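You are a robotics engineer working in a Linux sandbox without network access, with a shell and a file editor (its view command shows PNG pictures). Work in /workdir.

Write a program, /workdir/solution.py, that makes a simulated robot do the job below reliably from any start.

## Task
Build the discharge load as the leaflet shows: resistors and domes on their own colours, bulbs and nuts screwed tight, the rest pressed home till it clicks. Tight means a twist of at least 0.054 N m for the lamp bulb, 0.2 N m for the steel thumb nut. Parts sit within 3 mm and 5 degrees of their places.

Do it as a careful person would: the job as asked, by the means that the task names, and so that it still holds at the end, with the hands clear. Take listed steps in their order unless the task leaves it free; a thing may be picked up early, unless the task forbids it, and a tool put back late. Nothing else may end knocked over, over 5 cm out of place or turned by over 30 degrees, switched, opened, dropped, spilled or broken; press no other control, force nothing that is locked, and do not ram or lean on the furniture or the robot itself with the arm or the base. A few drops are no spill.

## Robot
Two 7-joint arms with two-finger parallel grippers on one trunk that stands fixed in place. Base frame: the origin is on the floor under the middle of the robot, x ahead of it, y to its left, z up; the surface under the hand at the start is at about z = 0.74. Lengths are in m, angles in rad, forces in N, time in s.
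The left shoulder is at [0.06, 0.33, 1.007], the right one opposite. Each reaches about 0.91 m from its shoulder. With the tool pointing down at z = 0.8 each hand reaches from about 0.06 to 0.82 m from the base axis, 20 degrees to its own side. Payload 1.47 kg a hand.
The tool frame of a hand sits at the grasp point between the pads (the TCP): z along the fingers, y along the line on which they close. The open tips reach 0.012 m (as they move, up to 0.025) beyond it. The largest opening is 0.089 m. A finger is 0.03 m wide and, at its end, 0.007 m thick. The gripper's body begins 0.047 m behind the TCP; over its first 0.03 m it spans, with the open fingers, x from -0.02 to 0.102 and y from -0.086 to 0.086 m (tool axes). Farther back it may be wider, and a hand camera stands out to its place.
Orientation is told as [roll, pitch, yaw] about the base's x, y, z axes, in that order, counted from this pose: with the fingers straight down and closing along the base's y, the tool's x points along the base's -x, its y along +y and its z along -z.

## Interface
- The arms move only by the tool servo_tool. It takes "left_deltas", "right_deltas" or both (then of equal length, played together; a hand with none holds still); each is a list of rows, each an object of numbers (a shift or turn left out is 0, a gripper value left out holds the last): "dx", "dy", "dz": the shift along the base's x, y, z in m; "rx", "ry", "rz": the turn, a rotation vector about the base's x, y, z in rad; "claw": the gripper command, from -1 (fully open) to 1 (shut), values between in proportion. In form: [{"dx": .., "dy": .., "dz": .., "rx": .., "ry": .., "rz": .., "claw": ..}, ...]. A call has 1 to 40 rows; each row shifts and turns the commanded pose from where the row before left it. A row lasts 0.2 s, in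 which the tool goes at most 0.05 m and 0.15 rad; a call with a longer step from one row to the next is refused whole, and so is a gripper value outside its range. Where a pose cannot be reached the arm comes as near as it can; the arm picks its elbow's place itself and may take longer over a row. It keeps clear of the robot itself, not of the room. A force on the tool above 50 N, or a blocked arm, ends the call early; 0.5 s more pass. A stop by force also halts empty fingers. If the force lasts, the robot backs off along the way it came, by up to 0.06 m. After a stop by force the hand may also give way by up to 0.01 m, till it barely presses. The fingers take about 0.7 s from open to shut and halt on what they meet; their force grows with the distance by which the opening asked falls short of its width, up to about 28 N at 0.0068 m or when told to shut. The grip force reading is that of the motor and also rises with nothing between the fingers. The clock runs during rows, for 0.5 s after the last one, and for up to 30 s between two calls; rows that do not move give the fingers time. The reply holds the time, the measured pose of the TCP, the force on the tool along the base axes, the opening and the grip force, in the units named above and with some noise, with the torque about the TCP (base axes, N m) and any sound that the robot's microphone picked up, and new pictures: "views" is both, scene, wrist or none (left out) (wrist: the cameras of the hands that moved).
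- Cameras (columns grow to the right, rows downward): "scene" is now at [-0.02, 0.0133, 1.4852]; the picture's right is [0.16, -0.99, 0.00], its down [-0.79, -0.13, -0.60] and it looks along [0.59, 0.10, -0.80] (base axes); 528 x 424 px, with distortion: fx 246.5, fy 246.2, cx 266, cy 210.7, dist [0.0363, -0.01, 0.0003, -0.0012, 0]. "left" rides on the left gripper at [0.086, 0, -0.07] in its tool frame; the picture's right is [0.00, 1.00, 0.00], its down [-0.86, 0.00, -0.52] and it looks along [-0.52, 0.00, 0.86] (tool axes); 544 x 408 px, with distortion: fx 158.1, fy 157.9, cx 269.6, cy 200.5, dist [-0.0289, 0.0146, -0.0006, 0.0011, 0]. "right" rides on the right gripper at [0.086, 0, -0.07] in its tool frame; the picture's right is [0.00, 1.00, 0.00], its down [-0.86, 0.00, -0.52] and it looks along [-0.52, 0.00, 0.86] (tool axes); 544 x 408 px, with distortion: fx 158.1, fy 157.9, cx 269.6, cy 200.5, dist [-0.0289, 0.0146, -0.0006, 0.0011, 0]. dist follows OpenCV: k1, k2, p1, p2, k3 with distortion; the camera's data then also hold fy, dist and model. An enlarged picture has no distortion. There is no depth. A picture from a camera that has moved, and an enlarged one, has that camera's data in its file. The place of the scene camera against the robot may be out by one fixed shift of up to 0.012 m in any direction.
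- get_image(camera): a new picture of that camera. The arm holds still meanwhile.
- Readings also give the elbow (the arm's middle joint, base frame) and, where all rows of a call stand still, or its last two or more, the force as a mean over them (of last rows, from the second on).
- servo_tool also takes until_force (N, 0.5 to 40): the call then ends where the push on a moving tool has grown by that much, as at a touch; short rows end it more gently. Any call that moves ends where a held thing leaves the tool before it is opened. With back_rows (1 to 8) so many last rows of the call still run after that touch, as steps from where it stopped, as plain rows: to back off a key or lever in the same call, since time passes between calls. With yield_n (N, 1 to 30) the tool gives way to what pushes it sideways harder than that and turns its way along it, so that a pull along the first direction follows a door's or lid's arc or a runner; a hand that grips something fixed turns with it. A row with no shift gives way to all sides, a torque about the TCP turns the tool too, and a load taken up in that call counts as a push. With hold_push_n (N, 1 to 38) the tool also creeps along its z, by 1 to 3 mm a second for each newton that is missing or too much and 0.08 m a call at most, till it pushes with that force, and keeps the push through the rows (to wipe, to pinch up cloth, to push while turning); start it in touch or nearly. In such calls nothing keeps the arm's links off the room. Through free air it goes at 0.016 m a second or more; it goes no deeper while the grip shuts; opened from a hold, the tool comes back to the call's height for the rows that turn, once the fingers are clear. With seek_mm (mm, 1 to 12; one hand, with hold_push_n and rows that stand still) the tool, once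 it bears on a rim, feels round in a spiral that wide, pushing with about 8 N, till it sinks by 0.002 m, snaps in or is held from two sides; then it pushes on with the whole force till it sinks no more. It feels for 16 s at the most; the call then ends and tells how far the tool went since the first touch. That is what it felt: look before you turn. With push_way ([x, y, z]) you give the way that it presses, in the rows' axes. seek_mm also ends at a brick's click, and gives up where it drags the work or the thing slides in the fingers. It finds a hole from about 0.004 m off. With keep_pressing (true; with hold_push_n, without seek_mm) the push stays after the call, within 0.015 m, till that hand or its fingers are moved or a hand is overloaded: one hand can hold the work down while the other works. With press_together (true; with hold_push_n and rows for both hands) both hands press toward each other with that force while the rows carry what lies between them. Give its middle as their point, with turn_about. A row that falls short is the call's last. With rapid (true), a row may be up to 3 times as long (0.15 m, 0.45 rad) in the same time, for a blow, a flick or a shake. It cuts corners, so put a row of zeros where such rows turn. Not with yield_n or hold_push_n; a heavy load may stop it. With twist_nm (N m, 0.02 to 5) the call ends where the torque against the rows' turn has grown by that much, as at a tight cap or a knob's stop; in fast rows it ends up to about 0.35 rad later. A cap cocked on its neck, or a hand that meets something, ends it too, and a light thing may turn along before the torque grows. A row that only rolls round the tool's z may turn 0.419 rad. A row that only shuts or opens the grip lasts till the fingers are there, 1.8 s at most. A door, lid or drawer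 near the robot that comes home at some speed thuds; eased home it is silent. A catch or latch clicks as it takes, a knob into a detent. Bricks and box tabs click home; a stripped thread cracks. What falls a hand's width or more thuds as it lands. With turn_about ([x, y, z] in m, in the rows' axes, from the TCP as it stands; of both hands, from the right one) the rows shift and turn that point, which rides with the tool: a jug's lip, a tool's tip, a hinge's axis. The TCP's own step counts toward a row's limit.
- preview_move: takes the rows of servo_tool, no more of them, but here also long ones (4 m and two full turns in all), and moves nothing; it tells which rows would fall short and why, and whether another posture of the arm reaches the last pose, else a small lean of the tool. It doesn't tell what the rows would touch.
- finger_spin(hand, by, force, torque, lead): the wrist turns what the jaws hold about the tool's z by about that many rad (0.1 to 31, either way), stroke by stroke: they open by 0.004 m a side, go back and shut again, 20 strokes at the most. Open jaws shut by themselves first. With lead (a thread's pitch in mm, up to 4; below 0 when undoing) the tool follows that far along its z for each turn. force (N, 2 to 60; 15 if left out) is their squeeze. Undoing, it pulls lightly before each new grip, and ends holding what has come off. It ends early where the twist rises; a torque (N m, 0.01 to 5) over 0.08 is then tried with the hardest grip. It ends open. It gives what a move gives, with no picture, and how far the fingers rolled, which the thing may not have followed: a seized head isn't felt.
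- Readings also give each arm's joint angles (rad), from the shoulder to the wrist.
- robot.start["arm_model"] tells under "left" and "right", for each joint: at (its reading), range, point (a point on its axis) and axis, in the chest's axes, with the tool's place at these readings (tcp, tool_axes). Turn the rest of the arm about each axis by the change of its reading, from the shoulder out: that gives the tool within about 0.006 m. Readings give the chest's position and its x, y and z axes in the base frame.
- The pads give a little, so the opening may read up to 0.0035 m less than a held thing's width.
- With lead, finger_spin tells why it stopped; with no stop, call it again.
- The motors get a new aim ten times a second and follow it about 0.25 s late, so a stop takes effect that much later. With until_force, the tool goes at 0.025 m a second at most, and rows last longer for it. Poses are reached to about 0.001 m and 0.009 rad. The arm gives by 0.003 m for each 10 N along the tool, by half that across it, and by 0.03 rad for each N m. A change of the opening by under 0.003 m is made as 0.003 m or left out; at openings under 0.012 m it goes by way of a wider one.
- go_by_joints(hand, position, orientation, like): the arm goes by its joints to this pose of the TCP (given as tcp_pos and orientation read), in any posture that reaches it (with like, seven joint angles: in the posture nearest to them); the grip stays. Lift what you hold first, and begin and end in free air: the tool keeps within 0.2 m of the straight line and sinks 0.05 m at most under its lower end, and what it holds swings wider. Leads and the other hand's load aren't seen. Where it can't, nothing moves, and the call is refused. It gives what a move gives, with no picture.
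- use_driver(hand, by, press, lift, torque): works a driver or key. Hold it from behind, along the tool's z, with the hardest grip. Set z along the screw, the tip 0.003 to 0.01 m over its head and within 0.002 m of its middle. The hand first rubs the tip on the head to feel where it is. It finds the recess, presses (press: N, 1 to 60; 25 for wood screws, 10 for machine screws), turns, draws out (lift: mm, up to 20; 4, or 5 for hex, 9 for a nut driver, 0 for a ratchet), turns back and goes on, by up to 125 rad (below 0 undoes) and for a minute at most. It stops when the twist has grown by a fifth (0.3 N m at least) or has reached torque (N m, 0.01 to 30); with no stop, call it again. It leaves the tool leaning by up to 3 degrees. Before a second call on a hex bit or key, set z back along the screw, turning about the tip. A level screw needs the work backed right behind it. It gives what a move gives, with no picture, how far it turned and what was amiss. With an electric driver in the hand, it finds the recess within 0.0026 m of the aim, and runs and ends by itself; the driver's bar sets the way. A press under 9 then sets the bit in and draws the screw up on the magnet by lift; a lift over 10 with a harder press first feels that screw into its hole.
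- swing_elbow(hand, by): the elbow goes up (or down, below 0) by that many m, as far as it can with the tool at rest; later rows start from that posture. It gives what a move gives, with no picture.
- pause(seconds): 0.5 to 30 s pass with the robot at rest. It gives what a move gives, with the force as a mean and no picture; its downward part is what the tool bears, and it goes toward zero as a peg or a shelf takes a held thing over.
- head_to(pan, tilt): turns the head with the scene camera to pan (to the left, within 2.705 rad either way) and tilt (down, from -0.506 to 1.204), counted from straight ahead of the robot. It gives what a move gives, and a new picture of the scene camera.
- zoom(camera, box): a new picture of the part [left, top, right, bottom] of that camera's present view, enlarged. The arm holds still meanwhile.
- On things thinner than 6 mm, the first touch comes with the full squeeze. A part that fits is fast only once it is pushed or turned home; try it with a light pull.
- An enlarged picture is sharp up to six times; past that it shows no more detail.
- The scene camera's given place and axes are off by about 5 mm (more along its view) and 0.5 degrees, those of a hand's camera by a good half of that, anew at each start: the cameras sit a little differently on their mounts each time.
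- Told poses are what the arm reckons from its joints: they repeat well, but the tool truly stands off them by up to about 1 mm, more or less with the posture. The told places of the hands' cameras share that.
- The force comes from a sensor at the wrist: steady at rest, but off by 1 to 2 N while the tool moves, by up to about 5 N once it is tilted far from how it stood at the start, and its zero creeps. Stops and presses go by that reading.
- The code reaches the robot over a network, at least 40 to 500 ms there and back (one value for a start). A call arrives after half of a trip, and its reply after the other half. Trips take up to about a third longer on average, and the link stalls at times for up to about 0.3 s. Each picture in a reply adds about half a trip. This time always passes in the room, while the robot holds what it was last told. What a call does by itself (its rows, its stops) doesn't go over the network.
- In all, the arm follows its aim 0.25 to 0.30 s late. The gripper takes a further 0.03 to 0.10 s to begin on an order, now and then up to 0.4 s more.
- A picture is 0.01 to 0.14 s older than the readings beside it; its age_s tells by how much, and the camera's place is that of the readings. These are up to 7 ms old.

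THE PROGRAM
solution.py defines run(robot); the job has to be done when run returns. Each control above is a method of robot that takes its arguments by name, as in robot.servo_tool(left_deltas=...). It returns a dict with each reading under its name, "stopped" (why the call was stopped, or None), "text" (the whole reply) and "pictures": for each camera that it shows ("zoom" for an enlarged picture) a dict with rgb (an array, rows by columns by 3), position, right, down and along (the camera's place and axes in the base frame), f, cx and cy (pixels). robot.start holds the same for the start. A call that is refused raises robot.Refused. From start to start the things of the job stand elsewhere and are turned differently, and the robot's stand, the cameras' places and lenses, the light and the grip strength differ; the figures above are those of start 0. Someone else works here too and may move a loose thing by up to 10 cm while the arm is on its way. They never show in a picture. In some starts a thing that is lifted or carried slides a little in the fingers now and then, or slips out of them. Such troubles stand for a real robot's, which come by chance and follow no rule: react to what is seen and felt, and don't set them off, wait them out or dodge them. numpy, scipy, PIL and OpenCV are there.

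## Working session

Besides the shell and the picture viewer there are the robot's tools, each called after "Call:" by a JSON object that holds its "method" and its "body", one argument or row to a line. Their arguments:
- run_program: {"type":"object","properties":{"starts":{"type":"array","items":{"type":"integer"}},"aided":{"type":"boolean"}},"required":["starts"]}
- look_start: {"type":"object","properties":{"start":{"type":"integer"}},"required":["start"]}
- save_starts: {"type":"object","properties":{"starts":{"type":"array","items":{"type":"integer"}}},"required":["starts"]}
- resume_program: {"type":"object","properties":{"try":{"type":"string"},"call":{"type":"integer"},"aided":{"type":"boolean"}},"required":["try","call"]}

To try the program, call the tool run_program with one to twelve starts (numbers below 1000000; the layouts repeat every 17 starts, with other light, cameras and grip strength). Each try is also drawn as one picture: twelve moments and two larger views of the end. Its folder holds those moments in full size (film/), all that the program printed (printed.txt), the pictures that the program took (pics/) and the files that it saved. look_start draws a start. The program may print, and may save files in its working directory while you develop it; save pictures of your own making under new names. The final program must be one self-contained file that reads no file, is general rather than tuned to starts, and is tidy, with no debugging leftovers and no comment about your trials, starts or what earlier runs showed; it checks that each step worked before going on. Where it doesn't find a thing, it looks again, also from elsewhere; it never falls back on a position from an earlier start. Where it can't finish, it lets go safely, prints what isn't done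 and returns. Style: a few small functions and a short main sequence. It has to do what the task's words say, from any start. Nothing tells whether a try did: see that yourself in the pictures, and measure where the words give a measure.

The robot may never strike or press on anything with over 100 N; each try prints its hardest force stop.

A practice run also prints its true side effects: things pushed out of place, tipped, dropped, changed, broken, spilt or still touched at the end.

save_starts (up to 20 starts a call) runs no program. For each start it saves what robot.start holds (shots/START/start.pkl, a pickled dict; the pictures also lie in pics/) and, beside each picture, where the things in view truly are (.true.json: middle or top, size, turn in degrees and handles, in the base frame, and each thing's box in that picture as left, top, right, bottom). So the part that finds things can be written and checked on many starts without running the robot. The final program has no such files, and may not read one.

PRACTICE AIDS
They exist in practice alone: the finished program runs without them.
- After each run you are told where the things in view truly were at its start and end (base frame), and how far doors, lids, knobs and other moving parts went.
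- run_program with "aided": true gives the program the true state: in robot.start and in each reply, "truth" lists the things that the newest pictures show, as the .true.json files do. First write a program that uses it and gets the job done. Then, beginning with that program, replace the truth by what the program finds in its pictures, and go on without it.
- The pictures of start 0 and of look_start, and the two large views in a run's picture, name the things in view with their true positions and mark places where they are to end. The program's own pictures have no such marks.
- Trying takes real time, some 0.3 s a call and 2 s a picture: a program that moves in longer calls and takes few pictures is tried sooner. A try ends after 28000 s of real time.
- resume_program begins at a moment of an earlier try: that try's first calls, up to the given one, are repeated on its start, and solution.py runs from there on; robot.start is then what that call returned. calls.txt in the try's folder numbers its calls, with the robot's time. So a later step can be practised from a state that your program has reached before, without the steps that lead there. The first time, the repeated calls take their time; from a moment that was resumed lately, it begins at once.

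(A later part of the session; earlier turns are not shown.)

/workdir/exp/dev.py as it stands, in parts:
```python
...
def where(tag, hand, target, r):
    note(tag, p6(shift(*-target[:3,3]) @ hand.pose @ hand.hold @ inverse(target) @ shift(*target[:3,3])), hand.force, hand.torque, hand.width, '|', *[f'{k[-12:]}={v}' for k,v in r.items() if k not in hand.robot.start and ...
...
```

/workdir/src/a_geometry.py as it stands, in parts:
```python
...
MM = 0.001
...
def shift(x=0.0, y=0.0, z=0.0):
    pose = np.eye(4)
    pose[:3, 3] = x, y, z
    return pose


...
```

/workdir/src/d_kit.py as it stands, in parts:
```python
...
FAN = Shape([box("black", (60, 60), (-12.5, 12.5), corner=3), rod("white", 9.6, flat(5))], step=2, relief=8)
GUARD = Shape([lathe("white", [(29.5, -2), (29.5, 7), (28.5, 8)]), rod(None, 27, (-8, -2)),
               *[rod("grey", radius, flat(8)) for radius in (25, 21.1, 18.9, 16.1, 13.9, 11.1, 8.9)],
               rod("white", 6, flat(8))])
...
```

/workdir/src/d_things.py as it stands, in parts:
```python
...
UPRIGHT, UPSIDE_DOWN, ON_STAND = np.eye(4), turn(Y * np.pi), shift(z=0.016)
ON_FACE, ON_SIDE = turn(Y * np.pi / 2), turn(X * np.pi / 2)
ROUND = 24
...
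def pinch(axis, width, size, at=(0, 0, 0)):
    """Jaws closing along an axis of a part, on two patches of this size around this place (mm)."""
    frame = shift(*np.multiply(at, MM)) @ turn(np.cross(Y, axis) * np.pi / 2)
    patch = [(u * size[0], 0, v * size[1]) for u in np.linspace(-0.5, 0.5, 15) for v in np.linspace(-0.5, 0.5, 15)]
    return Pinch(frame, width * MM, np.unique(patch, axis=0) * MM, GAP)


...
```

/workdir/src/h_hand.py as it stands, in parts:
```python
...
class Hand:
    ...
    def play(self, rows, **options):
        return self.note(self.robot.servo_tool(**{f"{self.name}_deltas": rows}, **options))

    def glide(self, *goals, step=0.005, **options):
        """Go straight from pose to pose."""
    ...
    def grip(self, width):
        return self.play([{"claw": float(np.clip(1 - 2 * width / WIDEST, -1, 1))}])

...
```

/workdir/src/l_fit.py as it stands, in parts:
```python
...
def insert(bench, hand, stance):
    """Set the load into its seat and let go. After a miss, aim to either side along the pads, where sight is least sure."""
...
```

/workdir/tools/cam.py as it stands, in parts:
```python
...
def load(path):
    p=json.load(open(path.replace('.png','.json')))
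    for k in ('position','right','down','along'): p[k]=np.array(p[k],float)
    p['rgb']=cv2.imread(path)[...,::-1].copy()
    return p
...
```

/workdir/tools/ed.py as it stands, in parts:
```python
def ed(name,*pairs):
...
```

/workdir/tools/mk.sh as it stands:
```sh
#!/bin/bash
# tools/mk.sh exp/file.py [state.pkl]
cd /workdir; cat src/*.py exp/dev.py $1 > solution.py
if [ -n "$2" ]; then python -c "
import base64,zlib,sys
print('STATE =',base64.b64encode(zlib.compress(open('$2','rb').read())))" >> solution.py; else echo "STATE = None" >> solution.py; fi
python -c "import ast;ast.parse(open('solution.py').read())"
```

```bash
cd /workdir && cat src/k_pick.py src/l_fit.py src/m_job.py
```

```text
# ---------------------------------------------------------------- picking a part up

FINE = (3, 2, 1.2, 0.8, 0.6)


def crossing(eyes, points):
    """The place nearest to all the lines from the eyes through the points, and how far they miss it."""
    across = np.array([np.eye(3) - np.outer(way, way) for way in unit(np.subtract(points, eyes))])
    place = np.linalg.solve(across.sum(0) + 1e-3 * np.eye(3), np.einsum("kij,kj->i", across, points) + 1e-3 * points[-1])
    return place, np.linalg.norm(np.einsum("kij,kj->ki", across, points - place), axis=1).max()


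def likeliest(part, pose, views):
    """Of the poses that look much like this one, the one whose colours and edges suit the views best."""
    if len(poses := part.lookalikes(pose)) == 1:
        return pose
    poses = [fit_pose(views, part.shape, pose, [2 * MM] * 3 + [3 * DEG] * 3, FINE)[0] for pose in poses]
    rates = np.sum([[survey.rate(part.shape, pose)[0] for pose in poses] for survey in map(Survey, views)], axis=0)
    note('lookalikes', rates)
    return poses[rates.argmax()]


def refine(part, views):
    """Fit the part's pose to close views: flat on the mat, unless it clearly fits better raised or tilted."""
    guess = likeliest(part, part.pose, views)
    pose, share = fit_pose(views, part.shape, part.levelled(guess), (3 * MM, 3 * MM, MM, DEG, DEG, 6 * DEG), FINE)
    fits = [(share + 0.03, pose)]
    for tilt in [(0, 0)] if share > 0.65 else itertools.product((0, -0.35, 0.35), repeat=2):
        rough = nudged(guess, (0, 0, 0, *tilt, 0))
        fits.append(fit_pose(views, part.shape, rough, [4 * MM] * 3 + [15 * DEG] * 3, (4, 3, *FINE))[::-1])
    share, pose = max(fits, key=first)
    part.pose = likeliest(part, pose, views)
    note('refined', part.name, p6(part.pose), np.array([f[0] for f in fits]).round(2)); show(views, [(part.shape, part.pose)])
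    return share


def observe(bench, hand, part):
    """Take stock around a part from where the hand is. Returns a close view of it and where it seems to be."""
    middle = part.pose[:3, 3]
    bench.take_stock([hand.look(middle, 0.14)], middle[:2] - 0.2, middle[:2] + 0.2, 0.7 * MM)
    if part.pose is None:
        raise Trouble("it is no longer where it was")
    return hand.look(part.pose[:3, 3], part.shape.radius + 0.015), part.pose[:3, 3]


def stand_off(bench, plan):
    """Bring the hand to a place above and beside its grasp: behind it, if the arm can get there."""
    hand, tool = plan.hand, plan.start.tool
    back = unit((0.3 * unit(hand.arm.shoulder - tool[:3, 3]) - tool[:3, 2]) * (1, 1, 0))
    for height, veer in itertools.product((0.1, 0.05), (0, 60, -60, 120, -120, 180)):
        if bench.reaches(hand, shift(*apply(turn(Z * veer * DEG), 0.08 * back) + height * Z) @ tool, plan.start.posture):
            return
    raise Trouble("the hand cannot get a good look at it")


def close_in(bench, part):
    """Bring a hand over the part, looking at it from two places on the way. Returns the plan for moving it."""
    plan, looks, planned_for = choose_plan(bench, part, bench.hands), [], part.pose
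    hand = plan.hand
    bench.park(bench.other(hand))
    hand.grip(max(0.07, plan.pinch.width + 2 * GAP))
    for number in range(7):
        if looks:
            bench.travel(hand, plan.start.tool, plan.start.posture)
        else:
            stand_off(bench, plan)
        looks = [*looks[:1], observe(bench, hand, part)]
        views, places = zip(*looks)
        place, miss = crossing([view.eye for view in views], places)
        note('crossing', place, miss)
        if miss > 3 * MM or abs(place[2] - part.pose[2, 3] - 0.015) > 0.035:
            looks = []
        elif len(looks) > 1:
            part.pose = shift(*place - part.pose[:3, 3]) @ part.pose
            if refine(part, views) < 0.25:
                part.pose = None
                raise Trouble("it does not look like that part")
        moved = np.linalg.norm((part.pose - planned_for)[:3, 3])
        if moved > 0.01 or len(looks) > 1 and (moved > MM or number == 1):
            plan, planned_for = choose_plan(bench, part, [hand]), part.pose
        if len(looks) > 1 and np.linalg.norm(turn_between(hand.pose, plan.start.tool)) < 0.3:
            return plan
    raise Trouble("it does not keep still")


def reach_down(plan):
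    """Bring the fingers down beside the part, at the last along the faces of their pads."""
    hand, tool = plan.hand, plan.start.tool
    hand.grip(plan.pinch.width + 2 * plan.pinch.gap)
    hand.glide(shift(*0.03 * unit(Z - tool[2, 1] * tool[:3, 1])) @ tool, tool, until_force=6)
    note('at grasp', p6(inverse(tool) @ hand.pose), hand.posture, plan.start.posture)
    if np.linalg.norm((hand.pose - tool)[:3, 3]) > 3 * MM:
        raise Trouble("the fingers did not get down to it")


def take_hold(part, plan):
    hand = plan.hand
    hand.grip(0)
    note('width', hand.width, plan.pinch.width)
    if abs(hand.width + MM - plan.pinch.width) > 4 * MM:
        hand.grip(max(hand.width, plan.pinch.width) + 2 * GAP)
        raise Trouble("the fingers did not get hold of it")
    hand.load, hand.held_width, hand.hold = part, hand.width, inverse(hand.pose) @ plan.start.part
    part.pose, part.found = None, plan.start.part
    hand.hold[1, 3] = (inverse(plan.start.tool) @ plan.start.part)[1, 3]


def push(part, plan):
    plan.hand.glide(plan.end.tool, until_force=10)
    part.pose = shift(*(plan.hand.pose - plan.start.tool)[:2, 3]) @ part.pose


# ---------------------------------------------------------------- putting a part down, or in its seat

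LIKELY_SLIDE = np.array([2 * MM, MM, 2 * MM, 2 * DEG, 3 * DEG, 2 * DEG])


def let_go(bench, hand):
    hand.load.pose, hand.load = hand.pose @ hand.hold, None
    hand.grip(hand.width + 2 * GAP)
    bench.rise(hand)


def free_spots(part, terrain):
    """A few places with plenty of room for the part and for the fingers around it, the handiest first."""
    spots = np.array([(x, y) for x in np.arange(0.33, 0.75, 0.01) for y in np.arange(-0.45, 0.4, 0.01)])
    cramped = sum(terrain.under(spots, int(part.shape.radius / MM) + margin) > TABLE + MM for margin in (0, 5, 15, 30, 50))
    costs = np.linalg.norm(spots - (0.43, -0.05), axis=1) + 0.15 * cramped
    for _ in range(6):
        spot = spots[costs.argmin()]
        yield costs.min(), shift(*spot)
        costs += np.linalg.norm(spots - spot, axis=1) < 0.07


def ways_to_lay(bench, hand, terrain):
    """Stances that lay the load on a free spot, flat if the grasp allows, and with its top toward the robot."""
    part, skin, ways = hand.load, hand.skin(), []
    as_found = part.resting(shift(*-part.found[:3, 3]) @ part.found)

    def awkward(pose):
        tool = pose @ inverse(hand.hold)
        return slant_cost(tool) + max(0, TABLE - apply(tool, skin)[:, 2].min()) / MM + 3 * (pose is as_found)

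    rest = min([as_found] + [pose for way in part.ways for pose in part.alike(part.resting(way))], key=awkward)
    for far, spot in free_spots(part, terrain):
        options = []
        for yaw in range(0, 360, 30):
            pose = spot @ swung(rest, yaw * DEG)
            cost, posture = bench.posture_for(hand, tool := pose @ inverse(hand.hold), terrain)
            if cost < np.inf and terrain.clearance(apply(tool, skin), 5).min() > -5 * MM:
                options.append((cost + 3 * far + 2 * pose[0, 2], Stance(pose, tool, posture)))
        ways += [(cost + rank, stance) for rank, (cost, stance) in enumerate(sorted(options, key=first))]
    return [stance for _, stance in sorted(ways, key=first)[:12]]


def set_aside(bench, hand):
    """Lay the load down where a new grasp can take it to its seat."""
    part, terrain, options = hand.load, bench.terrain(), []
    for stance in ways_to_lay(bench, hand, terrain):
        options.append((plan_grasp(bench, bench.hands, part, stance.part, terrain, "seat").cost, stance))
        if len(options) > 2 and min(options, key=first)[0] < 5.5:
            break
    note('aside', [(round(c,1), p6(s.part)[:2].round().tolist()) for c, s in options])
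    for _, stance in sorted(options, key=first):
        if bench.reaches(hand, stance.tool, stance.posture):
            hand.glide(stance.tool, shift(z=-0.025) @ stance.tool, step=3 * MM, until_force=4)
            let_go(bench, hand)
            part.pose, part.moves = part.levelled(part.pose), part.moves + 1
            return
    raise Trouble("there is no place to put it down")


def sight_load(bench, hand, as_grasped, target):
    """Find how the load sits in the fingers, where it may have slid. Returns the view, which also shows the target."""
    part, fits = hand.load, []
    view = hand.look((hand.pose @ hand.hold + target)[:3, 3] / 2, part.shape.radius + 0.035)
    for slide in itertools.product((0, -3 * MM, 3 * MM), [0], (0, -3 * MM, 3 * MM), [0], (0, -4 * DEG, 4 * DEG), [0]):
        values, (share,) = fit_edges(lambda values: [(view, part.shape, hand.pose @ nudged(as_grasped, slide + values))],
                                     LIKELY_SLIDE / 3, FINE)
        fits.append((share - 0.12 * any(slide) - 0.02 * np.sum(((slide + values) / LIKELY_SLIDE) ** 2), share, slide + values))
    _, share, slide = max(fits, key=first)
    hand.hold = nudged(as_grasped, slide)
    note('inhand', np.r_[slide[:3]/MM,slide[3:]/DEG].round(1), share, fits[0][1], tr(hand.pose @ hand.hold)); show([view], [(part.shape, hand.pose @ hand.hold)])
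    if share < 0.25:
        raise Trouble("it does not sit right in the fingers")
    view.screens = [(part.shape, hand.pose @ hand.hold)]
    return view


def board_in(bench, view):
    """How the board is shifted in this view from where it is taken to be."""
    view.screens += [(part.shape, part.pose) for part in bench.parts if part.fixed]
    pose, share = fit_pose([view], BOARD, bench.board.pose, [MM] * 3 + [0.2 * DEG] * 3, FINE)
    note('board', p6(inverse(bench.board.pose) @ pose), share)
    view.screens.append((BOARD, pose))
    return pose @ inverse(bench.board.pose) if share > 0.35 else np.eye(4)


def line_up(bench, hand, stance, as_grasped):
    """Hold the load just over the mouth of its seat. Returns the hand's pose that would put it fully in."""
    bench.travel(hand, stance.tool, stance.posture)
    for _ in range(5):
        goal = board_in(bench, sight_load(bench, hand, as_grasped, stance.part)) @ stance.part @ inverse(hand.hold)
        over = shift(z=hand.load.entry + 5 * MM) @ goal
        off = np.linalg.norm((over - hand.pose) * (0.03, 0.03, 0.03, 1))
        hand.glide(over, until_force=8)
        if off < 4 * MM:
            return goal
    raise Trouble("it cannot be lined up with its seat")


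def press(hand, depth, force):
    """Go straight down by this much and press on with the force. The aim slants the way in which the arm gives."""
    home, give = shift(z=-depth) @ hand.pose, MM * (Z + 0.4 * unit((hand.pose[:3, 3] - hand.arm.shoulder) * (1, 1, 0)))
    r = hand.glide(home, shift(*-(force + 4) * give) @ home, step=2.5 * MM, until_force=force)
    if not r["stopped"]:
        note('EASE', hand.force)
        hand.glide(shift(*0.75 * hand.force[2] * give) @ hand.aim)
    return r


def feel_in(hand, goal):
    """Lower the load toward its goal, feeling round if it bears on the rim. Tells whether it has entered."""
    entry, hand.clicked = hand.load.entry, False; seat = goal @ hand.hold
    r = hand.glide(shift(z=entry + 3 * MM) @ goal, shift(z=-3 * MM) @ goal, step=2 * MM, until_force=4); where('touch', hand, seat, r)
    if (hand.pose - goal)[2, 3] < entry - 4 * MM:
        return True
    felt = hand.play([{}] * 3, hold_push_n=8, push_way=[0, 0, -1], seek_mm=3); where('seek', hand, seat, felt)
    return hand.clicked or "sank" in str(felt["stopped"]) and np.linalg.norm((hand.pose - goal)[:2, 3]) < 5 * MM


def insert(bench, hand, stance):
    """Set the load into its seat and let go. After a miss, aim to either side along the pads, where sight is least sure."""
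    part, as_grasped = hand.load, hand.hold
    for aside in (0, 2.5 * MM, -2.5 * MM):
        goal = shift(*aside * np.cross(stance.tool[:3, 1], Z)) @ line_up(bench, hand, stance, as_grasped); save(bench)
        if feel_in(hand, goal):
            if not part.thread:
                r = press(hand, (hand.pose - goal)[2, 3], 20); where('press', hand, goal @ hand.hold, r)
            let_go(bench, hand)
            part.placed, part.clicked = True, hand.clicked
            return
    raise Trouble("it does not go into its seat")


def inspect(bench, hand, part):
    """Look at a part that was let go in its seat. Returns the seat as seen, and how far the part stands over it."""
    seat = bench.board.pose @ part.seat
    hand.grip(max(hand.width, 0.06))
    view = hand.look(seat[:3, 3], part.shape.radius + 0.035)
    view.screens = [(part.shape, seat)]
    seat = board_in(bench, view) @ seat
    share, pose = max((fit_pose([view], part.shape, shift(z=height) @ seat, (0.2 * MM, 0.2 * MM, 3 * MM, DEG, DEG, DEG), FINE)[::-1]
                       for height in np.arange(0, part.entry, 4 * MM)), key=first)
    note('inspect', p6(inverse(seat) @ pose), share, tr(pose)); show([view], [(part.shape, pose)])
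    part.pose = pose
    if share < 0.3 and not part.clicked:
        part.placed = False
        raise Trouble("it is not in its seat")
    return seat, (pose - seat)[2, 3]


def stand_over(bench, part, opening, height):
    """Bring a hand over the part in its seat. Returns it and the stance with its tips at this height on the part."""
    seat, grasp = bench.board.pose @ part.seat, shift(z=height) @ turn(turn_between(UPRIGHT, part.pinches[0].frame)) @ DOWN

    def remoteness(hand):
        return max(0.67, np.linalg.norm((seat[:3, 3] - hand.arm.shoulder)[:2])), np.linalg.norm((seat - hand.pose)[:3, 3])

    for hand in sorted(bench.hands, key=remoteness):
        bench.park(bench.other(hand))
        _, (stance,) = stances(bench, hand, Terrain([]), SHUT._replace(width=opening), grasp, np.zeros((1, 3)), part.alike(seat))
        if stance and bench.reaches(hand, stance.tool, stance.posture):
            return hand, stance
    raise Trouble("no hand can get at it from above")


def screw_tight(hand, pitch, torque):
    """Run down what is between the fingers and tighten it. Tells whether the twist twice rose to the torque."""
    def rises_to(twist, by):
        reply = hand.note(hand.robot.finger_spin(hand=hand.name, by=by, torque=twist, lead=pitch)); note('spin', hand.pose[:3,3], reply["fingers rolled"], reply['strokes'])
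        return "rose to the torque" in str(reply["stopped"])

    return (any(rises_to(min(torque, 0.1), 31) for _ in range(5))
            and all(any(rises_to(torque, 2.5) for _ in range(3)) for _ in range(2)))


def fasten(bench, part):
    """Screw a part in its seat tight, or press it home with the finger tips, until it is seen to be fully down."""
    grip = part.pinches[0]
    if part.thread:
        opening, height = grip.width + 0.014, apply(grip.frame, grip.patch)[:, 2].min() + 2.5 * MM
    else:
        opening, height = max(0, grip.width - 0.018), part.shape.corners[:, 2].max()
    hand, stance = stand_over(bench, part, opening, height)
    fast = not part.thread and (part.clicked or part.shape is BRIDGE)
    for tries in range(4):
        seat, proud = inspect(bench, hand, part); save(bench)
        if fast and proud < (2.2 if tries else 1.2) * MM:
            part.pose, part.fixed = bench.board.pose @ part.seat, True
            return
        if tries < 3:
            touch = shift(*(seat - stance.part)[:3, 3] + proud * Z) @ stance.tool
            hand.grip(opening); hand.hold = inverse(stance.tool) @ stance.part
            r = hand.glide(shift(z=0.02) @ touch, touch, until_force=5); where('above', hand, seat, r)
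            if part.thread:
                fast = screw_tight(hand, part.thread.pitch, part.thread.tight * (1.35 - 0.12 * tries))
            else:
                hand.clicked = part.clicked
                r = press(hand, proud + (hand.pose - touch)[2, 3], 32 + 6 * tries); where('top press', hand, seat, r)
                fast = part.clicked = hand.clicked
            bench.rise(hand)
    part.placed = False
    raise Trouble("it does not go home")


def fit(bench, part):
    """One go at a loose part: it ends in its seat, or in a place from where it is easier to take there."""
    plan = close_in(bench, part)
    if plan.kind == "look":
        raise Trouble("the fingers cannot get at it")
    try:
        reach_down(plan)
        if plan.kind == "push":
            part.misses = 0
            return push(part, plan)
        take_hold(part, plan)
        if plan.kind == "seat":
            insert(bench, plan.hand, plan.end)
    finally:
        if plan.hand.load:
            set_aside(bench, plan.hand)
        bench.rise(plan.hand)


# ---------------------------------------------------------------- the job

def search(bench, part):
    """Look for a lost part with the head camera, and then with the hands' cameras from place to place."""
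    bench.take_stock(bench.overview(), *bench.mat, MM)
    for x, y in itertools.product((0.7, 0.4), np.arange(bench.mat[0, 1] + 0.1, bench.wall - 0.1, 0.2)):
        if part.pose is None:
            hand, middle = bench.hands[int(y < 0)], np.array([x + 0.05, y])
            bench.park(bench.other(hand))
            if bench.reaches(hand, shift(x, y, TABLE + 0.17) @ turn(-Y * 0.3) @ OUTWARD):
                bench.take_stock([hand.look((*middle, TABLE), 0.22)], middle - 0.3, middle + 0.3, MM)
    if part.pose is None:
        raise Trouble("it is nowhere to be seen")


def do_step(bench, parts):
    """Fit the parts of one step of the leaflet, coming back to those that give trouble."""
    troubles = {}
    for part in parts * 8:
        if not part.fixed:
            try:
                save(bench); note('=====', part.name, bench.parts.index(part))
                for hand in bench.hands:
                    if hand.load:
                        set_aside(bench, hand)
                if part.pose is None:
                    search(bench, part)
                if not part.placed:
                    fit(bench, part)
                if part.placed:
                    fasten(bench, part)
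            except (Trouble, bench.robot.Refused) as trouble:
                part.misses += 1
                troubles[part] = trouble; note('TROUBLE', trouble)
    if left := [f"{part.name}: {troubles.get(part, 'no grasp takes it to its seat')}" for part in parts if not part.fixed]:
        raise Trouble("; ".join(left))


def run(robot):
    bench = Bench(robot)
    try:
        bench.get_ready()
        for parts in bench.steps:
            do_step(bench, parts)
    except (Trouble, robot.Refused) as trouble:
        print(f"Stopped ({trouble}). Not fitted:", ", ".join(part.name for part in bench.parts if not part.fixed))
    for hand in bench.hands:
        bench.park(hand)
```

```bash
cd /workdir && cat tools/n.sh; W=210 tools/n.sh 018_start53 | head -90; nproc
```

```text
#!/bin/bash
cut -c1-${W:-170} /workdir/runs/$1*/notes.txt | grep -v "^\[[0-9]*\] \(board\|at grasp\|crossing\|width\|lookal\|aligned${2:+\\|$2}\)" | sed 's/  */ /g'
[61] lost ['stand']
[61] ===== fan bridge 13
[61] plan fan bridge seat 0.4 l w68+3.0 tilt 0/0 skew 0.00 hold [0. 0. 4.]
[73] refined fan bridge [687. 252.5 762.1 0. 0. 2.9] [0.17 0.58 0.58 0.58 0.22 0.19 0.19 0.25 0.26 0.24]
[73] plan fan bridge seat 0.4 l w68+3.0 tilt -0/0 skew 0.00 hold [0. 0. 2.]
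[82] inhand [ 0.2 0.3 -0.1 -0. 0.1 0. ] 0.598 0.598 TRUE bridge d=[-0.4 0.3 -0.7] tilt 0 yaw -90.0 own 0
[85] inhand [ 0.2 -0.1 -0.2 0. 0.1 -0.1] 0.556 0.556 TRUE bridge d=[-0.3 0.4 -0.8] tilt 0 yaw -90.0 own 0
[87] touch [ 0.5 -0.3 1.3 -0.1 -0.3 0.2] [ 0.7 0. -0.2] [-0.01 0.11 -0.01] 0.0676 |
[88] press [ 0.2 0.1 1.2 -0.3 -0.2 0.2] [-0.3 0.4 1.7] [0.05 0.08 0. ] 0.0676 |
[94] inspect [0.1 0. 1.1 0. 0. 0.1] 0.5917 TRUE bridge d=[-0.6 0.2 -1.2] tilt 0 yaw -90.0 own 0
[94] ===== thumb nut 14
[94] plan thumb nut aside 1.3 r w25+3.0 tilt 0/0 skew 0.00 hold [ 4. 0. 20.]
[108] refined thumb nut [ 727.3 -327.8 746.4 0. 0.1 14.1] [0.73 0.7 ]
[108] plan thumb nut seat 1.7 r w25+3.0 tilt -0/0 skew -0.00 hold [ 4. -0. 22.]
[117] inhand [-0.4 0.3 -0.2 0.1 0.3 0. ] 0.4143 0.4143 TRUE mb nut d=[-0.9 -0.7 -0.3] tilt 1 yaw 136.0 own 1
[120] inhand [-0.4 0.3 -0.3 0.1 0.3 -0. ] 0.4929 0.4929 TRUE mb nut d=[-0.4 -0.8 -0.5] tilt 0 yaw 136.0 own 0
[122] touch [-0.4 0.2 7.2 0. 0.1 0. ] [0.3 0.2 0.4] [ 0.01 -0.01 0. ] 0.024 |
[128] inspect [ 0.1 -0.1 7.4 0.1 -0.1 0. ] 0.6086 TRUE mb nut d=[-0.7 0.2 -0.4] tilt 0 yaw 136.0 own 0
[130] above [ -0.1 0.1 7.3 0.5 -0.1 -150. ] [ 0.2 -0.3 0.3] [0.04 0.03 0. ] 0.0384 |
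[131] spin [ 0.6039 -0.0491 0.8406] 18.85 7
[132] spin [ 0.6032 -0.0495 0.8386] 15.708 6
[133] stopped: finger_spin the twist at the wrist rose to the torque asked for
[133] spin [ 0.6033 -0.0488 0.8384] 2.304 3
[134] stopped: finger_spin the twist at the wrist rose to the torque asked for
[134] spin [ 0.6034 -0.0489 0.8383] 0.017 2
[135] stopped: finger_spin the twist at the wrist rose to the torque asked for
[135] spin [ 0.6024 -0.0487 0.838 ] 1.012 4
[139] inspect [-0. -0. 0.9 -0.1 -0.1 -0. ] 0.7463 TRUE mb nut d=[-0.2 -0.1 -0.2] tilt 0 yaw 134.0 own 0
[139] ===== thumb nut 15
[139] plan thumb nut seat 2.3 r w25+3.0 tilt -3/7 skew -0.00 hold [-8. 0. 22.]
[150] refined thumb nut [ 738.7 -374.1 747.2 0.2 0.1 8.2] [0.68 0.65 0.42 0.66 0.41 0.45 0.43 0.65 0.66 0.39]
[150] plan thumb nut seat 2.0 r w25+3.0 tilt -0/0 skew -0.00 hold [ 4. 0. 22.]
[155] refined thumb nut [ 738.8 -374.8 746.9 -0.2 0.1 3.2] [0.64 0.61 0.61 0.61 0.61 0.32 0.61 0.61 0.21 0.36]
[164] inhand [0.3 0.3 0.4 0.1 0.3 0. ] 0.5146 0.5146 TRUE mb nut d=[-1. -1.2 -0.7] tilt 1 yaw -133.0 own 0
[167] inhand [-0. 0.3 0.2 0.1 0.4 0. ] 0.4333 0.4333 TRUE mb nut d=[-1. -1.3 -0.9] tilt 1 yaw -133.0 own 0
[169] touch [-0. 0. 7. -0.1 -0.1 -0.2] [0.1 0. 0.6] [ 0.06 -0.02 0.01] 0.0244 |
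[178] inspect [-0.1 -0. 7.4 0.1 -0.2 0. ] 0.6041 TRUE mb nut d=[-0.4 0.2 -0.6] tilt 0 yaw -133.0 own 0
[180] above [ -0.1 -0.1 7. 0. 0.2 150.3] [ 0.3 0.2 -0.2] [-0.03 0.05 -0.02] 0.038 |
[181] spin [0.6036 0.0941 0.8425] 18.85 7
[182] spin [0.604 0.094 0.8415] 15.708 6
[183] stopped: finger_spin the twist at the wrist rose to the torque asked for
[183] spin [0.6038 0.095 0.8411] 2.304 3
[184] stopped: finger_spin the twist at the wrist rose to the torque asked for
[184] spin [0.6038 0.0947 0.8411] 0.175 2
[185] stopped: finger_spin the twist at the wrist rose to the torque asked for
[185] spin [0.6033 0.0941 0.8409] 0.733 3
[189] inspect [-0.1 0. 1.3 -0.2 -0.2 0. ] 0.7175 TRUE mb nut d=[-0.2 0.1 -0.5] tilt 0 yaw -147.0 own 0
[189] ===== fan 16
[189] plan fan seat 0.5 l w60+3.0 tilt 0/0 skew 0.00 hold [-0. -0. 18.]
[201] refined fan [477.1 338.3 752.6 -0.1 -0.2 0.7] [0.83 0.8 ]
[201] plan fan seat 0.5 l w60+3.0 tilt 0/0 skew 0.00 hold [ 0. 0. 18.]
[210] inhand [-0.3 0.5 0.4 0. -0.2 0. ] 0.9033 0.9033 TRUE ng fan d=[-0.2 0.4 0.4] tilt 1 yaw 0.0 own 1
[213] inhand [-0.3 0.7 0.2 0. -0. 0. ] 0.8106 0.8106 TRUE ng fan d=[-0.7 0.5 0.2] tilt 0 yaw 0.0 own 0
[215] touch [ 0.3 0.1 2.1 -0.1 0. -0.1] [0.3 0.3 0.2] [-0.01 0.01 -0.02] 0.06 |
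[216] heard: servo_tool snap
[216] press [ 0.4 0.3 1. -0.2 -0.6 -0.1] [ 1.1 0.5 -0.8] [-0.03 0.08 -0.03] 0.06 | heard=snap
[222] inspect [ 0. 0.3 0.7 -0.3 0.2 0.1] 0.8794 TRUE ng fan d=[-0.1 0.1 0.9] tilt 0 yaw 0.0 own 0
[222] ===== fan guard 17
[222] plan fan guard seat 2.4 l w59+3.0 tilt 0/0 skew 0.00 hold [-4. 0. 21.]
[233] refined fan guard [614.4 405.3 748.3 -0.1 -0.1 1.8] [0.91 0.87]
[233] plan fan guard seat 2.4 l w59+3.0 tilt 0/0 skew 0.00 hold [-4. 0. 21.]
[242] inhand [-0. 0.7 -0.5 0. -0. -0. ] 0.7126 0.7126 TRUE guard d=[-0.6 0.6 0. ] tilt 0 yaw 60.0 own 0
[245] inhand [ 0.3 0.6 -0.2 -0.1 -0.1 -0. ] 0.819 0.819 TRUE guard d=[-0.7 0.2 0.1] tilt 0 yaw 60.0 own 0
[247] touch [-0. -0.2 2.6 0.1 0. 0.1] [0.3 0.2 1.2] [-0.02 0.05 -0.02] 0.0588 |
[248] seek [-0.1 -0.4 2.2 -0.1 -0.3 -0.7] [0.6 3.4 8.4] [ 0.1 0. -0.03] 0.0588 | first touch=[-0.0005, -0.0001, -0.0002]
[253] inhand [ 0.4 0.5 -0.6 0. 2.5 0. ] 0.7015 0.7015 TRUE guard d=[-0.5 0.4 -0.1] tilt 3 yaw 59.0 own 3
[256] inhand [ 0.2 0.6 -0.3 -0. 2.4 0. ] 0.8245 0.8245 TRUE guard d=[-0.8 0.4 -0.2] tilt 0 yaw 59.0 own 0
[258] touch [ 0.7 -0.4 5.7 0. -0.2 -0.1] [0.5 0.1 0.6] [ 0. 0.04 -0.02] 0.0588 |
[259] stopped: servo_tool stopped in row 3 (left hand): it sank and bears again, or is held from two sides; the commanded pose is now the measured one
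[259] seek [ 2.2 -1.2 2.5 0.3 0.5 0.3] [-1.4 0.5 2.7] [ 0.09 0.01 -0.03] 0.0588 | first touch=[0.0017, -0.0003, -0.0024]
[260] press [ 2.6 -0.9 0.5 -0.2 -0.2 0.4] [0.3 0.3 1.1] [-0.03 0.07 -0.02] 0.0588 |
[266] inspect [ 0.5 0.3 2.8 -0.1 0.4 0.1] 0.8267 TRUE guard d=[ 0.2 -0.1 0.4] tilt 0 yaw 60.0 own 0
[268] above [ -0.1 0.4 3.1 -0.1 -0.3 150.2] [ 0.3 -0.1 1.4] [ 0.01 0.06 -0.03] 0.0412 |
[269] heard: servo_tool snap
[269] top press [ -0.1 -0.2 0.8 -0.8 -0.1 150.2] [-0.6 -0.1 3.7] [ 0.17 0.09 -0.02] 0.0496 | heard=snap
[273] inspect [ 0.3 0.3 2. -0.2 0.2 -0.1] 0.8313 TRUE guard d=[-0.7 0. -0.7] tilt 0 yaw 60.0 own 0
[275] real time 837.3917 in calls 785.1995
2
```

```bash
cd /workdir && cat tools/ed.py && python - <<'E'
import sys; sys.path.insert(0,'tools')
from ed import ed
ed('d_things',
'''    """A thing to be fitted: its seat on the board, how far over the seat it enters (mm), and where it can be pinched."""

    def __init__(self, name, seat, entry, pinches, *looks, thread=None):''',
'''    """A thing to be fitted: its seat on the board, how far over the seat it enters (mm), and where it can be pinched.

    It is either screwed in, or pressed home with the finger tips `spread` mm apart.
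    """

    def __init__(self, name, seat, entry, pinches, *looks, thread=None, spread=0):''',
'self.pinches, self.thread = pinches, thread','self.pinches, self.thread, self.spread = pinches, thread, spread * MM',
'RELAY, 2, [ON_FACE, ON_SIDE])','RELAY, 2, [ON_FACE, ON_SIDE], spread=13)',
'PLUG, 2, [ON_FACE])','PLUG, 2, [ON_FACE], spread=14)',
'[UPRIGHT, ON_FACE]) for colour','[UPRIGHT, ON_FACE], spread=18) for colour',
'''[pinch(X, 57.5, (62, 30)), pinch(Y, 67, (54, 30))], COVER, 2)''','''[pinch(X, 57.5, (62, 30)), pinch(Y, 67, (54, 30))],
                 COVER, 2, spread=38)''',
'(0, 85.1, 72.5), 19','(0, 85.1, 73.2), 19','BRIDGE, 2, [ON_STAND])','BRIDGE, 2, [ON_STAND], spread=50)',
'(0, y, 77.5), 16','(0, y, 78.3), 15',
'(0, 85.1, 83.5), 7, [pinch(Y, 60, (52, 24))], FAN, 4)','(0, 85.1, 84.5), 7, [pinch(Y, 60, (52, 24))], FAN, 4, spread=47)',
'(0, 85.1, 98), 6, [pinch(Y, 59, (0, 9), 3 * Z)], GUARD, ROUND)','(0, 85.1, 99.3), 5, [pinch(Y, 59, (0, 9), 3 * Z)], GUARD, ROUND, spread=41)')
ed('l_fit',
'max(0, grip.width - 0.018), part','part.spread, part',
('def feel_in','def insert'),
'''def feel_in(hand, goal):
    """Lower the load toward its goal, feeling round if it bears on the rim. Tells whether it has entered."""
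    entry, hand.clicked = hand.load.entry, False; seat = goal @ hand.hold

    def entered():
        return hand.clicked or (hand.pose - goal)[2, 3] < max(entry - 4 * MM, entry / 2)

    r = hand.glide(shift(z=entry + 3 * MM) @ goal, shift(z=-3 * MM) @ goal, step=2 * MM, until_force=4); where('touch', hand, seat, r)
    if entered():
        return True
    felt = hand.play([{}] * 3, hold_push_n=8, push_way=[0, 0, -1], seek_mm=3); where('seek', hand, seat, felt)
    return (entered() or "sank" in str(felt["stopped"])) and np.linalg.norm((hand.pose - goal)[:2, 3]) < 5 * MM


''')
E
sed -n '/^def feel_in/,/^def inspect/p' src/l_fit.py | tail -22; tools/mk.sh exp/full.py
```

```text
def ed(name,*pairs):
    import glob
    f=glob.glob(f'/workdir/src/*{name}*.py')[0] if '/' not in name else name; s=open(f).read()
    for a,b in zip(pairs[::2],pairs[1::2]):
        if isinstance(a,tuple):
            i=s.index(a[0]); j=s.index(a[1],i) if a[1] else len(s); s=s[:i]+b+s[j:]
        else:
            assert s.count(a)==1,(s.count(a),a); s=s.replace(a,b)
    open(f,'w').write(s)
    r = hand.glide(shift(z=entry + 3 * MM) @ goal, shift(z=-3 * MM) @ goal, step=2 * MM, until_force=4); where('touch', hand, seat, r)
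    if entered():
        return True
    felt = hand.play([{}] * 3, hold_push_n=8, push_way=[0, 0, -1], seek_mm=3); where('seek', hand, seat, felt)
    return (entered() or "sank" in str(felt["stopped"])) and np.linalg.norm((hand.pose - goal)[:2, 3]) < 5 * MM


def insert(bench, hand, stance):
    """Set the load into its seat and let go. After a miss, aim to either side along the pads, where sight is least sure."""
    part, as_grasped = hand.load, hand.hold
    for aside in (0, 2.5 * MM, -2.5 * MM):
        goal = shift(*aside * np.cross(stance.tool[:3, 1], Z)) @ line_up(bench, hand, stance, as_grasped); save(bench)
        if feel_in(hand, goal):
            if not part.thread:
                r = press(hand, (hand.pose - goal)[2, 3], 20); where('press', hand, goal @ hand.hold, r)
            let_go(bench, hand)
            part.placed, part.clicked = True, hand.clicked
            return
    raise Trouble("it does not go into its seat")


def inspect(bench, hand, part):
```

Call:
{"method": "run_program", "body": {
  "starts": [51,52],
  "aided": true
}}

```text
start 51: the program ran to its end; ended at 1428 s after 681 calls; force stops 1, the hardest at 50 N; side effects: none; picture: runs/019_start51/film.png
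truly, at the start (base frame, m): fan bridge middle [0.705, 0.384, 0.761], turned -73.0 degrees; green power resistor middle [0.469, 0.224, 0.749], turned 99.0 degrees; brown power resistor middle [0.422, 0.37, 0.749], turned 23.0 degrees; blue power resistor middle [0.431, 0.445, 0.749], turned 170.0 degrees; cooling fan middle [0.539, 0.605, 0.752], turned -41.0 degrees; fan guard middle [0.678, 0.549, 0.748], turned 71.0 degrees; cartridge fuse middle [0.46, 0.029, 0.747], turned -170.0 degrees; lamp bulb middle [0.406, -0.041, 0.751], turned -87.0 degrees; red lamp dome middle [0.709, -0.192, 0.758], turned -90.0 degrees; link plug middle [0.329, -0.008, 0.746], turned -34.0 degrees; steel thumb nut middle [0.746, -0.063, 0.746], turned -144.0 degrees; cartridge fuse middle [0.488, -0.06, 0.747], turned 38.0 degrees; lamp bulb middle [0.891, -0.185, 0.751], turned -157.0 degrees; green lamp dome middle [0.452, -0.313, 0.758], turned -88.0 degrees; link plug middle [0.424, -0.138, 0.746], turned 75.0 degrees; steel thumb nut middle [0.623, -0.36, 0.746], turned -1.0 degrees
truly, at the end (base frame, m): fan bridge middle [0.705, 0.384, 0.761], turned -73.0 degrees; green power resistor middle [0.637, 0.221, 0.779], turned 90.0 degrees; brown power resistor middle [0.603, 0.221, 0.779], turned -90.0 degrees; blue power resistor middle [0.569, 0.222, 0.779], turned 90.0 degrees; cooling fan middle [0.539, 0.605, 0.752], turned -41.0 degrees; fan guard middle [0.678, 0.549, 0.748], turned 71.0 degrees; cartridge fuse middle [0.584, 0.075, 0.781], turned 90.0 degrees; lamp bulb middle [0.647, 0.095, 0.794], turned 84.0 degrees; red lamp dome middle [0.709, -0.192, 0.758], turned -90.0 degrees; link plug middle [0.553, -0.013, 0.783], turned 90.0 degrees; steel thumb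 nut middle [0.746, -0.063, 0.746], turned -144.0 degrees; cartridge fuse middle [0.554, 0.075, 0.78], turned 90.0 degrees; lamp bulb middle [0.647, 0.039, 0.794], turned -136.0 degrees; green lamp dome middle [0.452, -0.313, 0.758], turned -88.0 degrees; link plug middle [0.43, 0.02, 0.746], turned -120.0 degrees; steel thumb nut middle [0.623, -0.36, 0.746], turned -1.0 degrees
Stopped (link plug: the right arm has no free way). Not fitted: link plug, red dome, green dome, fuse cover, fan bridge, thumb nut, thumb nut, fan, fan guard

start 52: the program ran to its end; ended at 651 s after 372 calls; force stops 0; side effects: none; picture: runs/019_start52/film.png
truly, at the start (base frame, m): fan bridge middle [0.696, 0.304, 0.761], turned -90.0 degrees; green power resistor middle [0.505, 0.074, 0.749], turned -98.0 degrees; brown power resistor middle [0.506, 0.374, 0.749], turned 171.0 degrees; blue power resistor middle [0.43, 0.219, 0.749], turned -26.0 degrees; cooling fan middle [0.423, 0.472, 0.752], turned 80.0 degrees; fan guard middle [0.608, 0.421, 0.748], turned -179.0 degrees; cartridge fuse middle [0.755, -0.343, 0.747], turned -171.0 degrees; lamp bulb middle [0.78, -0.229, 0.751], turned -143.0 degrees; red lamp dome middle [0.782, -0.422, 0.758], turned -63.0 degrees; link plug middle [0.486, -0.073, 0.746], turned 83.0 degrees; steel thumb nut middle [0.696, -0.058, 0.746], turned -140.0 degrees; cartridge fuse middle [0.501, -0.199, 0.747], turned 38.0 degrees; lamp bulb middle [0.521, -0.364, 0.759], turned 149.0 degrees; green lamp dome middle [0.851, -0.246, 0.758], turned -51.0 degrees; link plug middle [0.628, -0.296, 0.754], turned -70.0 degrees; steel thumb nut middle [0.68, -0.376, 0.746], turned 130.0 degrees
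truly, at the end (base frame, m): fan bridge middle [0.696, 0.304, 0.761], turned -90.0 degrees; green power resistor middle [0.637, 0.071, 0.779], turned -90.0 degrees; brown power resistor middle [0.603, 0.072, 0.779], turned 90.0 degrees; blue power resistor middle [0.569, 0.071, 0.779], turned -90.0 degrees; cooling fan middle [0.423, 0.472, 0.752], turned 80.0 degrees; fan guard middle [0.608, 0.421, 0.748], turned -179.0 degrees; cartridge fuse middle [0.584, -0.075, 0.78], turned -90.0 degrees; lamp bulb middle [0.647, -0.111, 0.794], turned -158.0 degrees; red lamp dome middle [0.782, -0.422, 0.758], turned -63.0 degrees; link plug middle [0.486, -0.073, 0.746], turned 83.0 degrees; steel thumb nut middle [0.696, -0.058, 0.746], turned -140.0 degrees; cartridge fuse middle [0.554, -0.075, 0.78], turned -90.0 degrees; lamp bulb middle [0.521, -0.364, 0.759], turned 149.0 degrees; green lamp dome middle [0.851, -0.246, 0.758], turned -51.0 degrees; link plug middle [0.628, -0.296, 0.754], turned -70.0 degrees; steel thumb nut middle [0.68, -0.376, 0.746], turned 130.0 degrees
Stopped (bulb: the right arm has no free way). Not fitted: bulb, relay, link plug, link plug, red dome, green dome, fuse cover, fan bridge, thumb nut, thumb nut, fan, fan guard
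```

```bash
cd /workdir; W=150 tools/n.sh 019_start52 "inhand\|touch\|above\|spin\|stopped" | head -120
```

```text
[61] lost ['stand']
[61] ===== green resistor 0
[61] plan green resistor seat 3.7 l w18+3.0 tilt 15/0 skew -0.26 hold [ 0. 0. 22.]
[73] refined green resistor [504.2 74.1 748.5 -0. 0.1 172.7] [0.73 0.7 ]
[73] plan green resistor seat 4.9 l w18+3.0 tilt 15/0 skew -0.26 hold [-0. 0. 24.]
[88] heard: servo_tool snap
[88] press [ 0.6 -0.7 -0.6 -0.1 -0.9 -0.2] [0. 0.4 0.7] [-0.01 -0.04 -0.27] 0.0176 | heard=snap
[94] inspect [-0. -0. -1.6 0.6 0. -0.1] 0.5956 TRUE sistor d=[ 0.7 -1.3 1.8] tilt 7 yaw -90.0 own 1
[94] ===== brown resistor 1
[94] plan brown resistor seat 1.6 l w18+3.0 tilt 0/0 skew 0.00 hold [ 0. 0. 19.]
[107] refined brown resistor [505.2 373.6 748.3 0.4 0.4 81.6] [0.7 0.67]
[107] plan brown resistor seat 1.7 l w18+3.0 tilt -1/0 skew 0.00 hold [ 0. 0. 19.]
[122] heard: servo_tool snap
[122] press [ 0.3 -0.3 -0.4 -0. -0.8 -0.2] [0.1 0.2 1. ] [-0.02 -0.01 0. ] 0.018 | heard=snap
[128] inspect [-0. -0.1 -0.7 0.5 0. -0.1] 0.6911 TRUE sistor d=[ 1. -0.4 1.2] tilt 2 yaw 90.0 own 1
[128] ===== blue resistor 2
[128] plan blue resistor seat 1.7 l w18+3.0 tilt -0/0 skew -0.00 hold [ 0. 0. 19.]
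[140] refined blue resistor [429.3 218.6 748.8 -0. 0.5 64.2] [0.73 0.7 ]
[140] plan blue resistor seat 1.7 l w18+3.0 tilt -0/0 skew -0.00 hold [ 0. 0. 19.]
[153] heard: servo_tool snap
[153] press [ 0.3 -0.3 -0.2 0.2 -0.7 -0.3] [0. 0.3 1.1] [-0.07 -0.02 -0.03] 0.0176 | heard=snap
[159] inspect [ 0. -0.1 -1.2 0.6 -0. 0.1] 0.6709 TRUE sistor d=[ 0.6 -1. 1.5] tilt 5 yaw -90.0 own 1
[159] ===== bulb 3
[159] plan bulb aside 5.9 r w14+3.0 tilt 0/0 skew 0.00 hold [28. 0. 24.]
[173] plan bulb seat 4.6 r w22+3.0 tilt -30/60 skew 0.00 hold [-4. 0. 27.]
[181] plan bulb aside 6.6 r w52+3.0 tilt 0/0 skew 0.00 hold [-12. 0. 21.]
[187] TROUBLE it is no longer where it was
[187] ===== bulb 4
[187] plan bulb aside 1.7 r w22+3.0 tilt -15/-15 skew -0.00 hold [ 9. 0. 18.]
[198] refined bulb [ 780.4 -227.4 750.1 -29.8 86.3 29.6] [0.69 0.66]
[198] plan bulb aside 1.9 r w22+3.0 tilt -15/-15 skew 0.00 hold [ 9. 0. 18.]
[201] aside [(np.float64(4.4), [380.0, -50.0]), (np.float64(4.2), [400.0, 20.0]), (np.float64(4.5), [380.0, -120.0])]
[208] ===== fuse 5
[208] plan fuse seat 3.5 r w51+3.0 tilt 0/0 skew 0.00 hold [ 8. 0. 21.]
[221] refined fuse [ 754.9 -342.3 747. -0.1 -0.1 100.7] [0.67 0.62 0.61 0.61 0.62 0.62 0.46 0.63 0.61 0.62]
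[221] plan fuse seat 3.4 r w51+3.0 tilt 0/0 skew -0.00 hold [ 8. -0. 21.]
[236] press [-0.1 1.3 2.5 0.4 -0.4 0.1] [-2.7 -0.5 1.1] [ 0.02 -0.01 0.04] 0.0512 |
[242] inspect [ 0. 0. 1.2 -0.3 -0. 0. ] 0.7382 TRUE e fuse d=[-1.3 -1.2 1.7] tilt 4 yaw -90.0 own 0
[245] heard: servo_tool snap
[245] top press [-0.6 0.5 0.9 0.2 -1.6 0.1] [-2.4 -0.5 3.3] [-0.09 0.04 -0.01] 0.0 | heard=snap
[249] inspect [ 0. 0. -1.2 0. -0. 0.1] 0.7357 TRUE e fuse d=[-1.2 -0.9 1.1] tilt 4 yaw -90.0 own 0
[249] ===== fuse 6
[249] plan fuse seat 4.0 r w14+3.0 tilt -23/-23 skew -0.00 hold [ 4. 0. 24.]
[260] refined fuse [ 502.4 -198.8 746.9 -0.2 -0.5 128.9] [0.7 0.67]
[260] plan fuse seat 4.4 r w14+3.0 tilt -22/-23 skew -0.00 hold [ 4. 0. 24.]
[275] heard: servo_tool snap
[275] press [ 0.1 0.3 -0.8 0.2 -0.4 0.1] [0.9 0.2 0.4] [-0.03 0.09 -0.2 ] 0.014 | heard=snap
[281] inspect [ 0. 0. -1.1 -0.1 0. 0.1] 0.7532 TRUE e fuse d=[-1. -0.8 0.8] tilt 6 yaw -90.0 own 0
[281] ===== bulb 3
[281] plan bulb look 3.9 r w22+3.0 tilt 47/47 skew -0.00 hold [-5. -0. 23.]
[287] NO WAY inf [ 896.5 -159.9 770.4 160.1 -16.9 69.1]
[287] TROUBLE the right arm has no free way
[287] ===== bulb 4
[287] plan bulb seat 4.2 r w22+3.0 tilt -45/45 skew 0.00 hold [ 1. 0. 27.]
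[303] refined bulb [ 399.9 18.7 751.4 126.5 1.2 -127. ] [0.84 0.81]
[303] plan bulb seat 4.2 r w22+3.0 tilt -45/45 skew -0.00 hold [ 1. 0. 27.]
[325] inspect [-0. 0. 7.5 -0. -0.3 0. ] 0.7492 TRUE p bulb d=[-0.9 -0.1 1.3] tilt 0 yaw -161.0 own 0
[334] inspect [-0. -0.1 -0.5 -0.1 0.1 0. ] 0.8756 TRUE p bulb d=[ 0.5 -0.5 0.2] tilt 0 yaw -158.0 own 0
[334] ===== bulb 3
[334] plan bulb look 3.9 r w22+3.0 tilt 47/47 skew -0.00 hold [-5. -0. 23.]
[340] NO WAY inf [ 896.5 -159.9 770.4 160.1 -16.9 69.1]
[340] TROUBLE the right arm has no free way
[340] ===== bulb 3
[340] plan bulb look 3.9 r w22+3.0 tilt 47/47 skew -0.00 hold [-5. -0. 23.]
[346] NO WAY inf [ 896.5 -159.9 770.4 160.1 -16.9 69.1]
[346] TROUBLE the right arm has no free way
[346] ===== bulb 3
[346] plan bulb look 3.9 r w22+3.0 tilt 47/47 skew -0.00 hold [-5. -0. 23.]
[352] NO WAY inf [ 896.5 -159.9 770.4 160.1 -16.9 69.1]
[352] TROUBLE the right arm has no free way
[352] ===== bulb 3
[352] plan bulb look 3.9 r w22+3.0 tilt 47/47 skew -0.00 hold [-5. -0. 23.]
[358] NO WAY inf [ 896.5 -159.9 770.4 160.1 -16.9 69.1]
[358] TROUBLE the right arm has no free way
[358] ===== bulb 3
[358] plan bulb look 3.9 r w22+3.0 tilt 47/47 skew -0.00 hold [-5. -0. 23.]
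[364] NO WAY inf [ 896.5 -159.9 770.4 160.1 -16.9 69.1]
[364] TROUBLE the right arm has no free way
[364] ===== bulb 3
[364] plan bulb look 3.9 r w22+3.0 tilt 47/47 skew -0.00 hold [-5. -0. 23.]
[370] NO WAY inf [ 896.5 -159.9 770.4 160.1 -16.9 69.1]
[370] TROUBLE the right arm has no free way
[372] real time 476.1205 in calls 337.799
```

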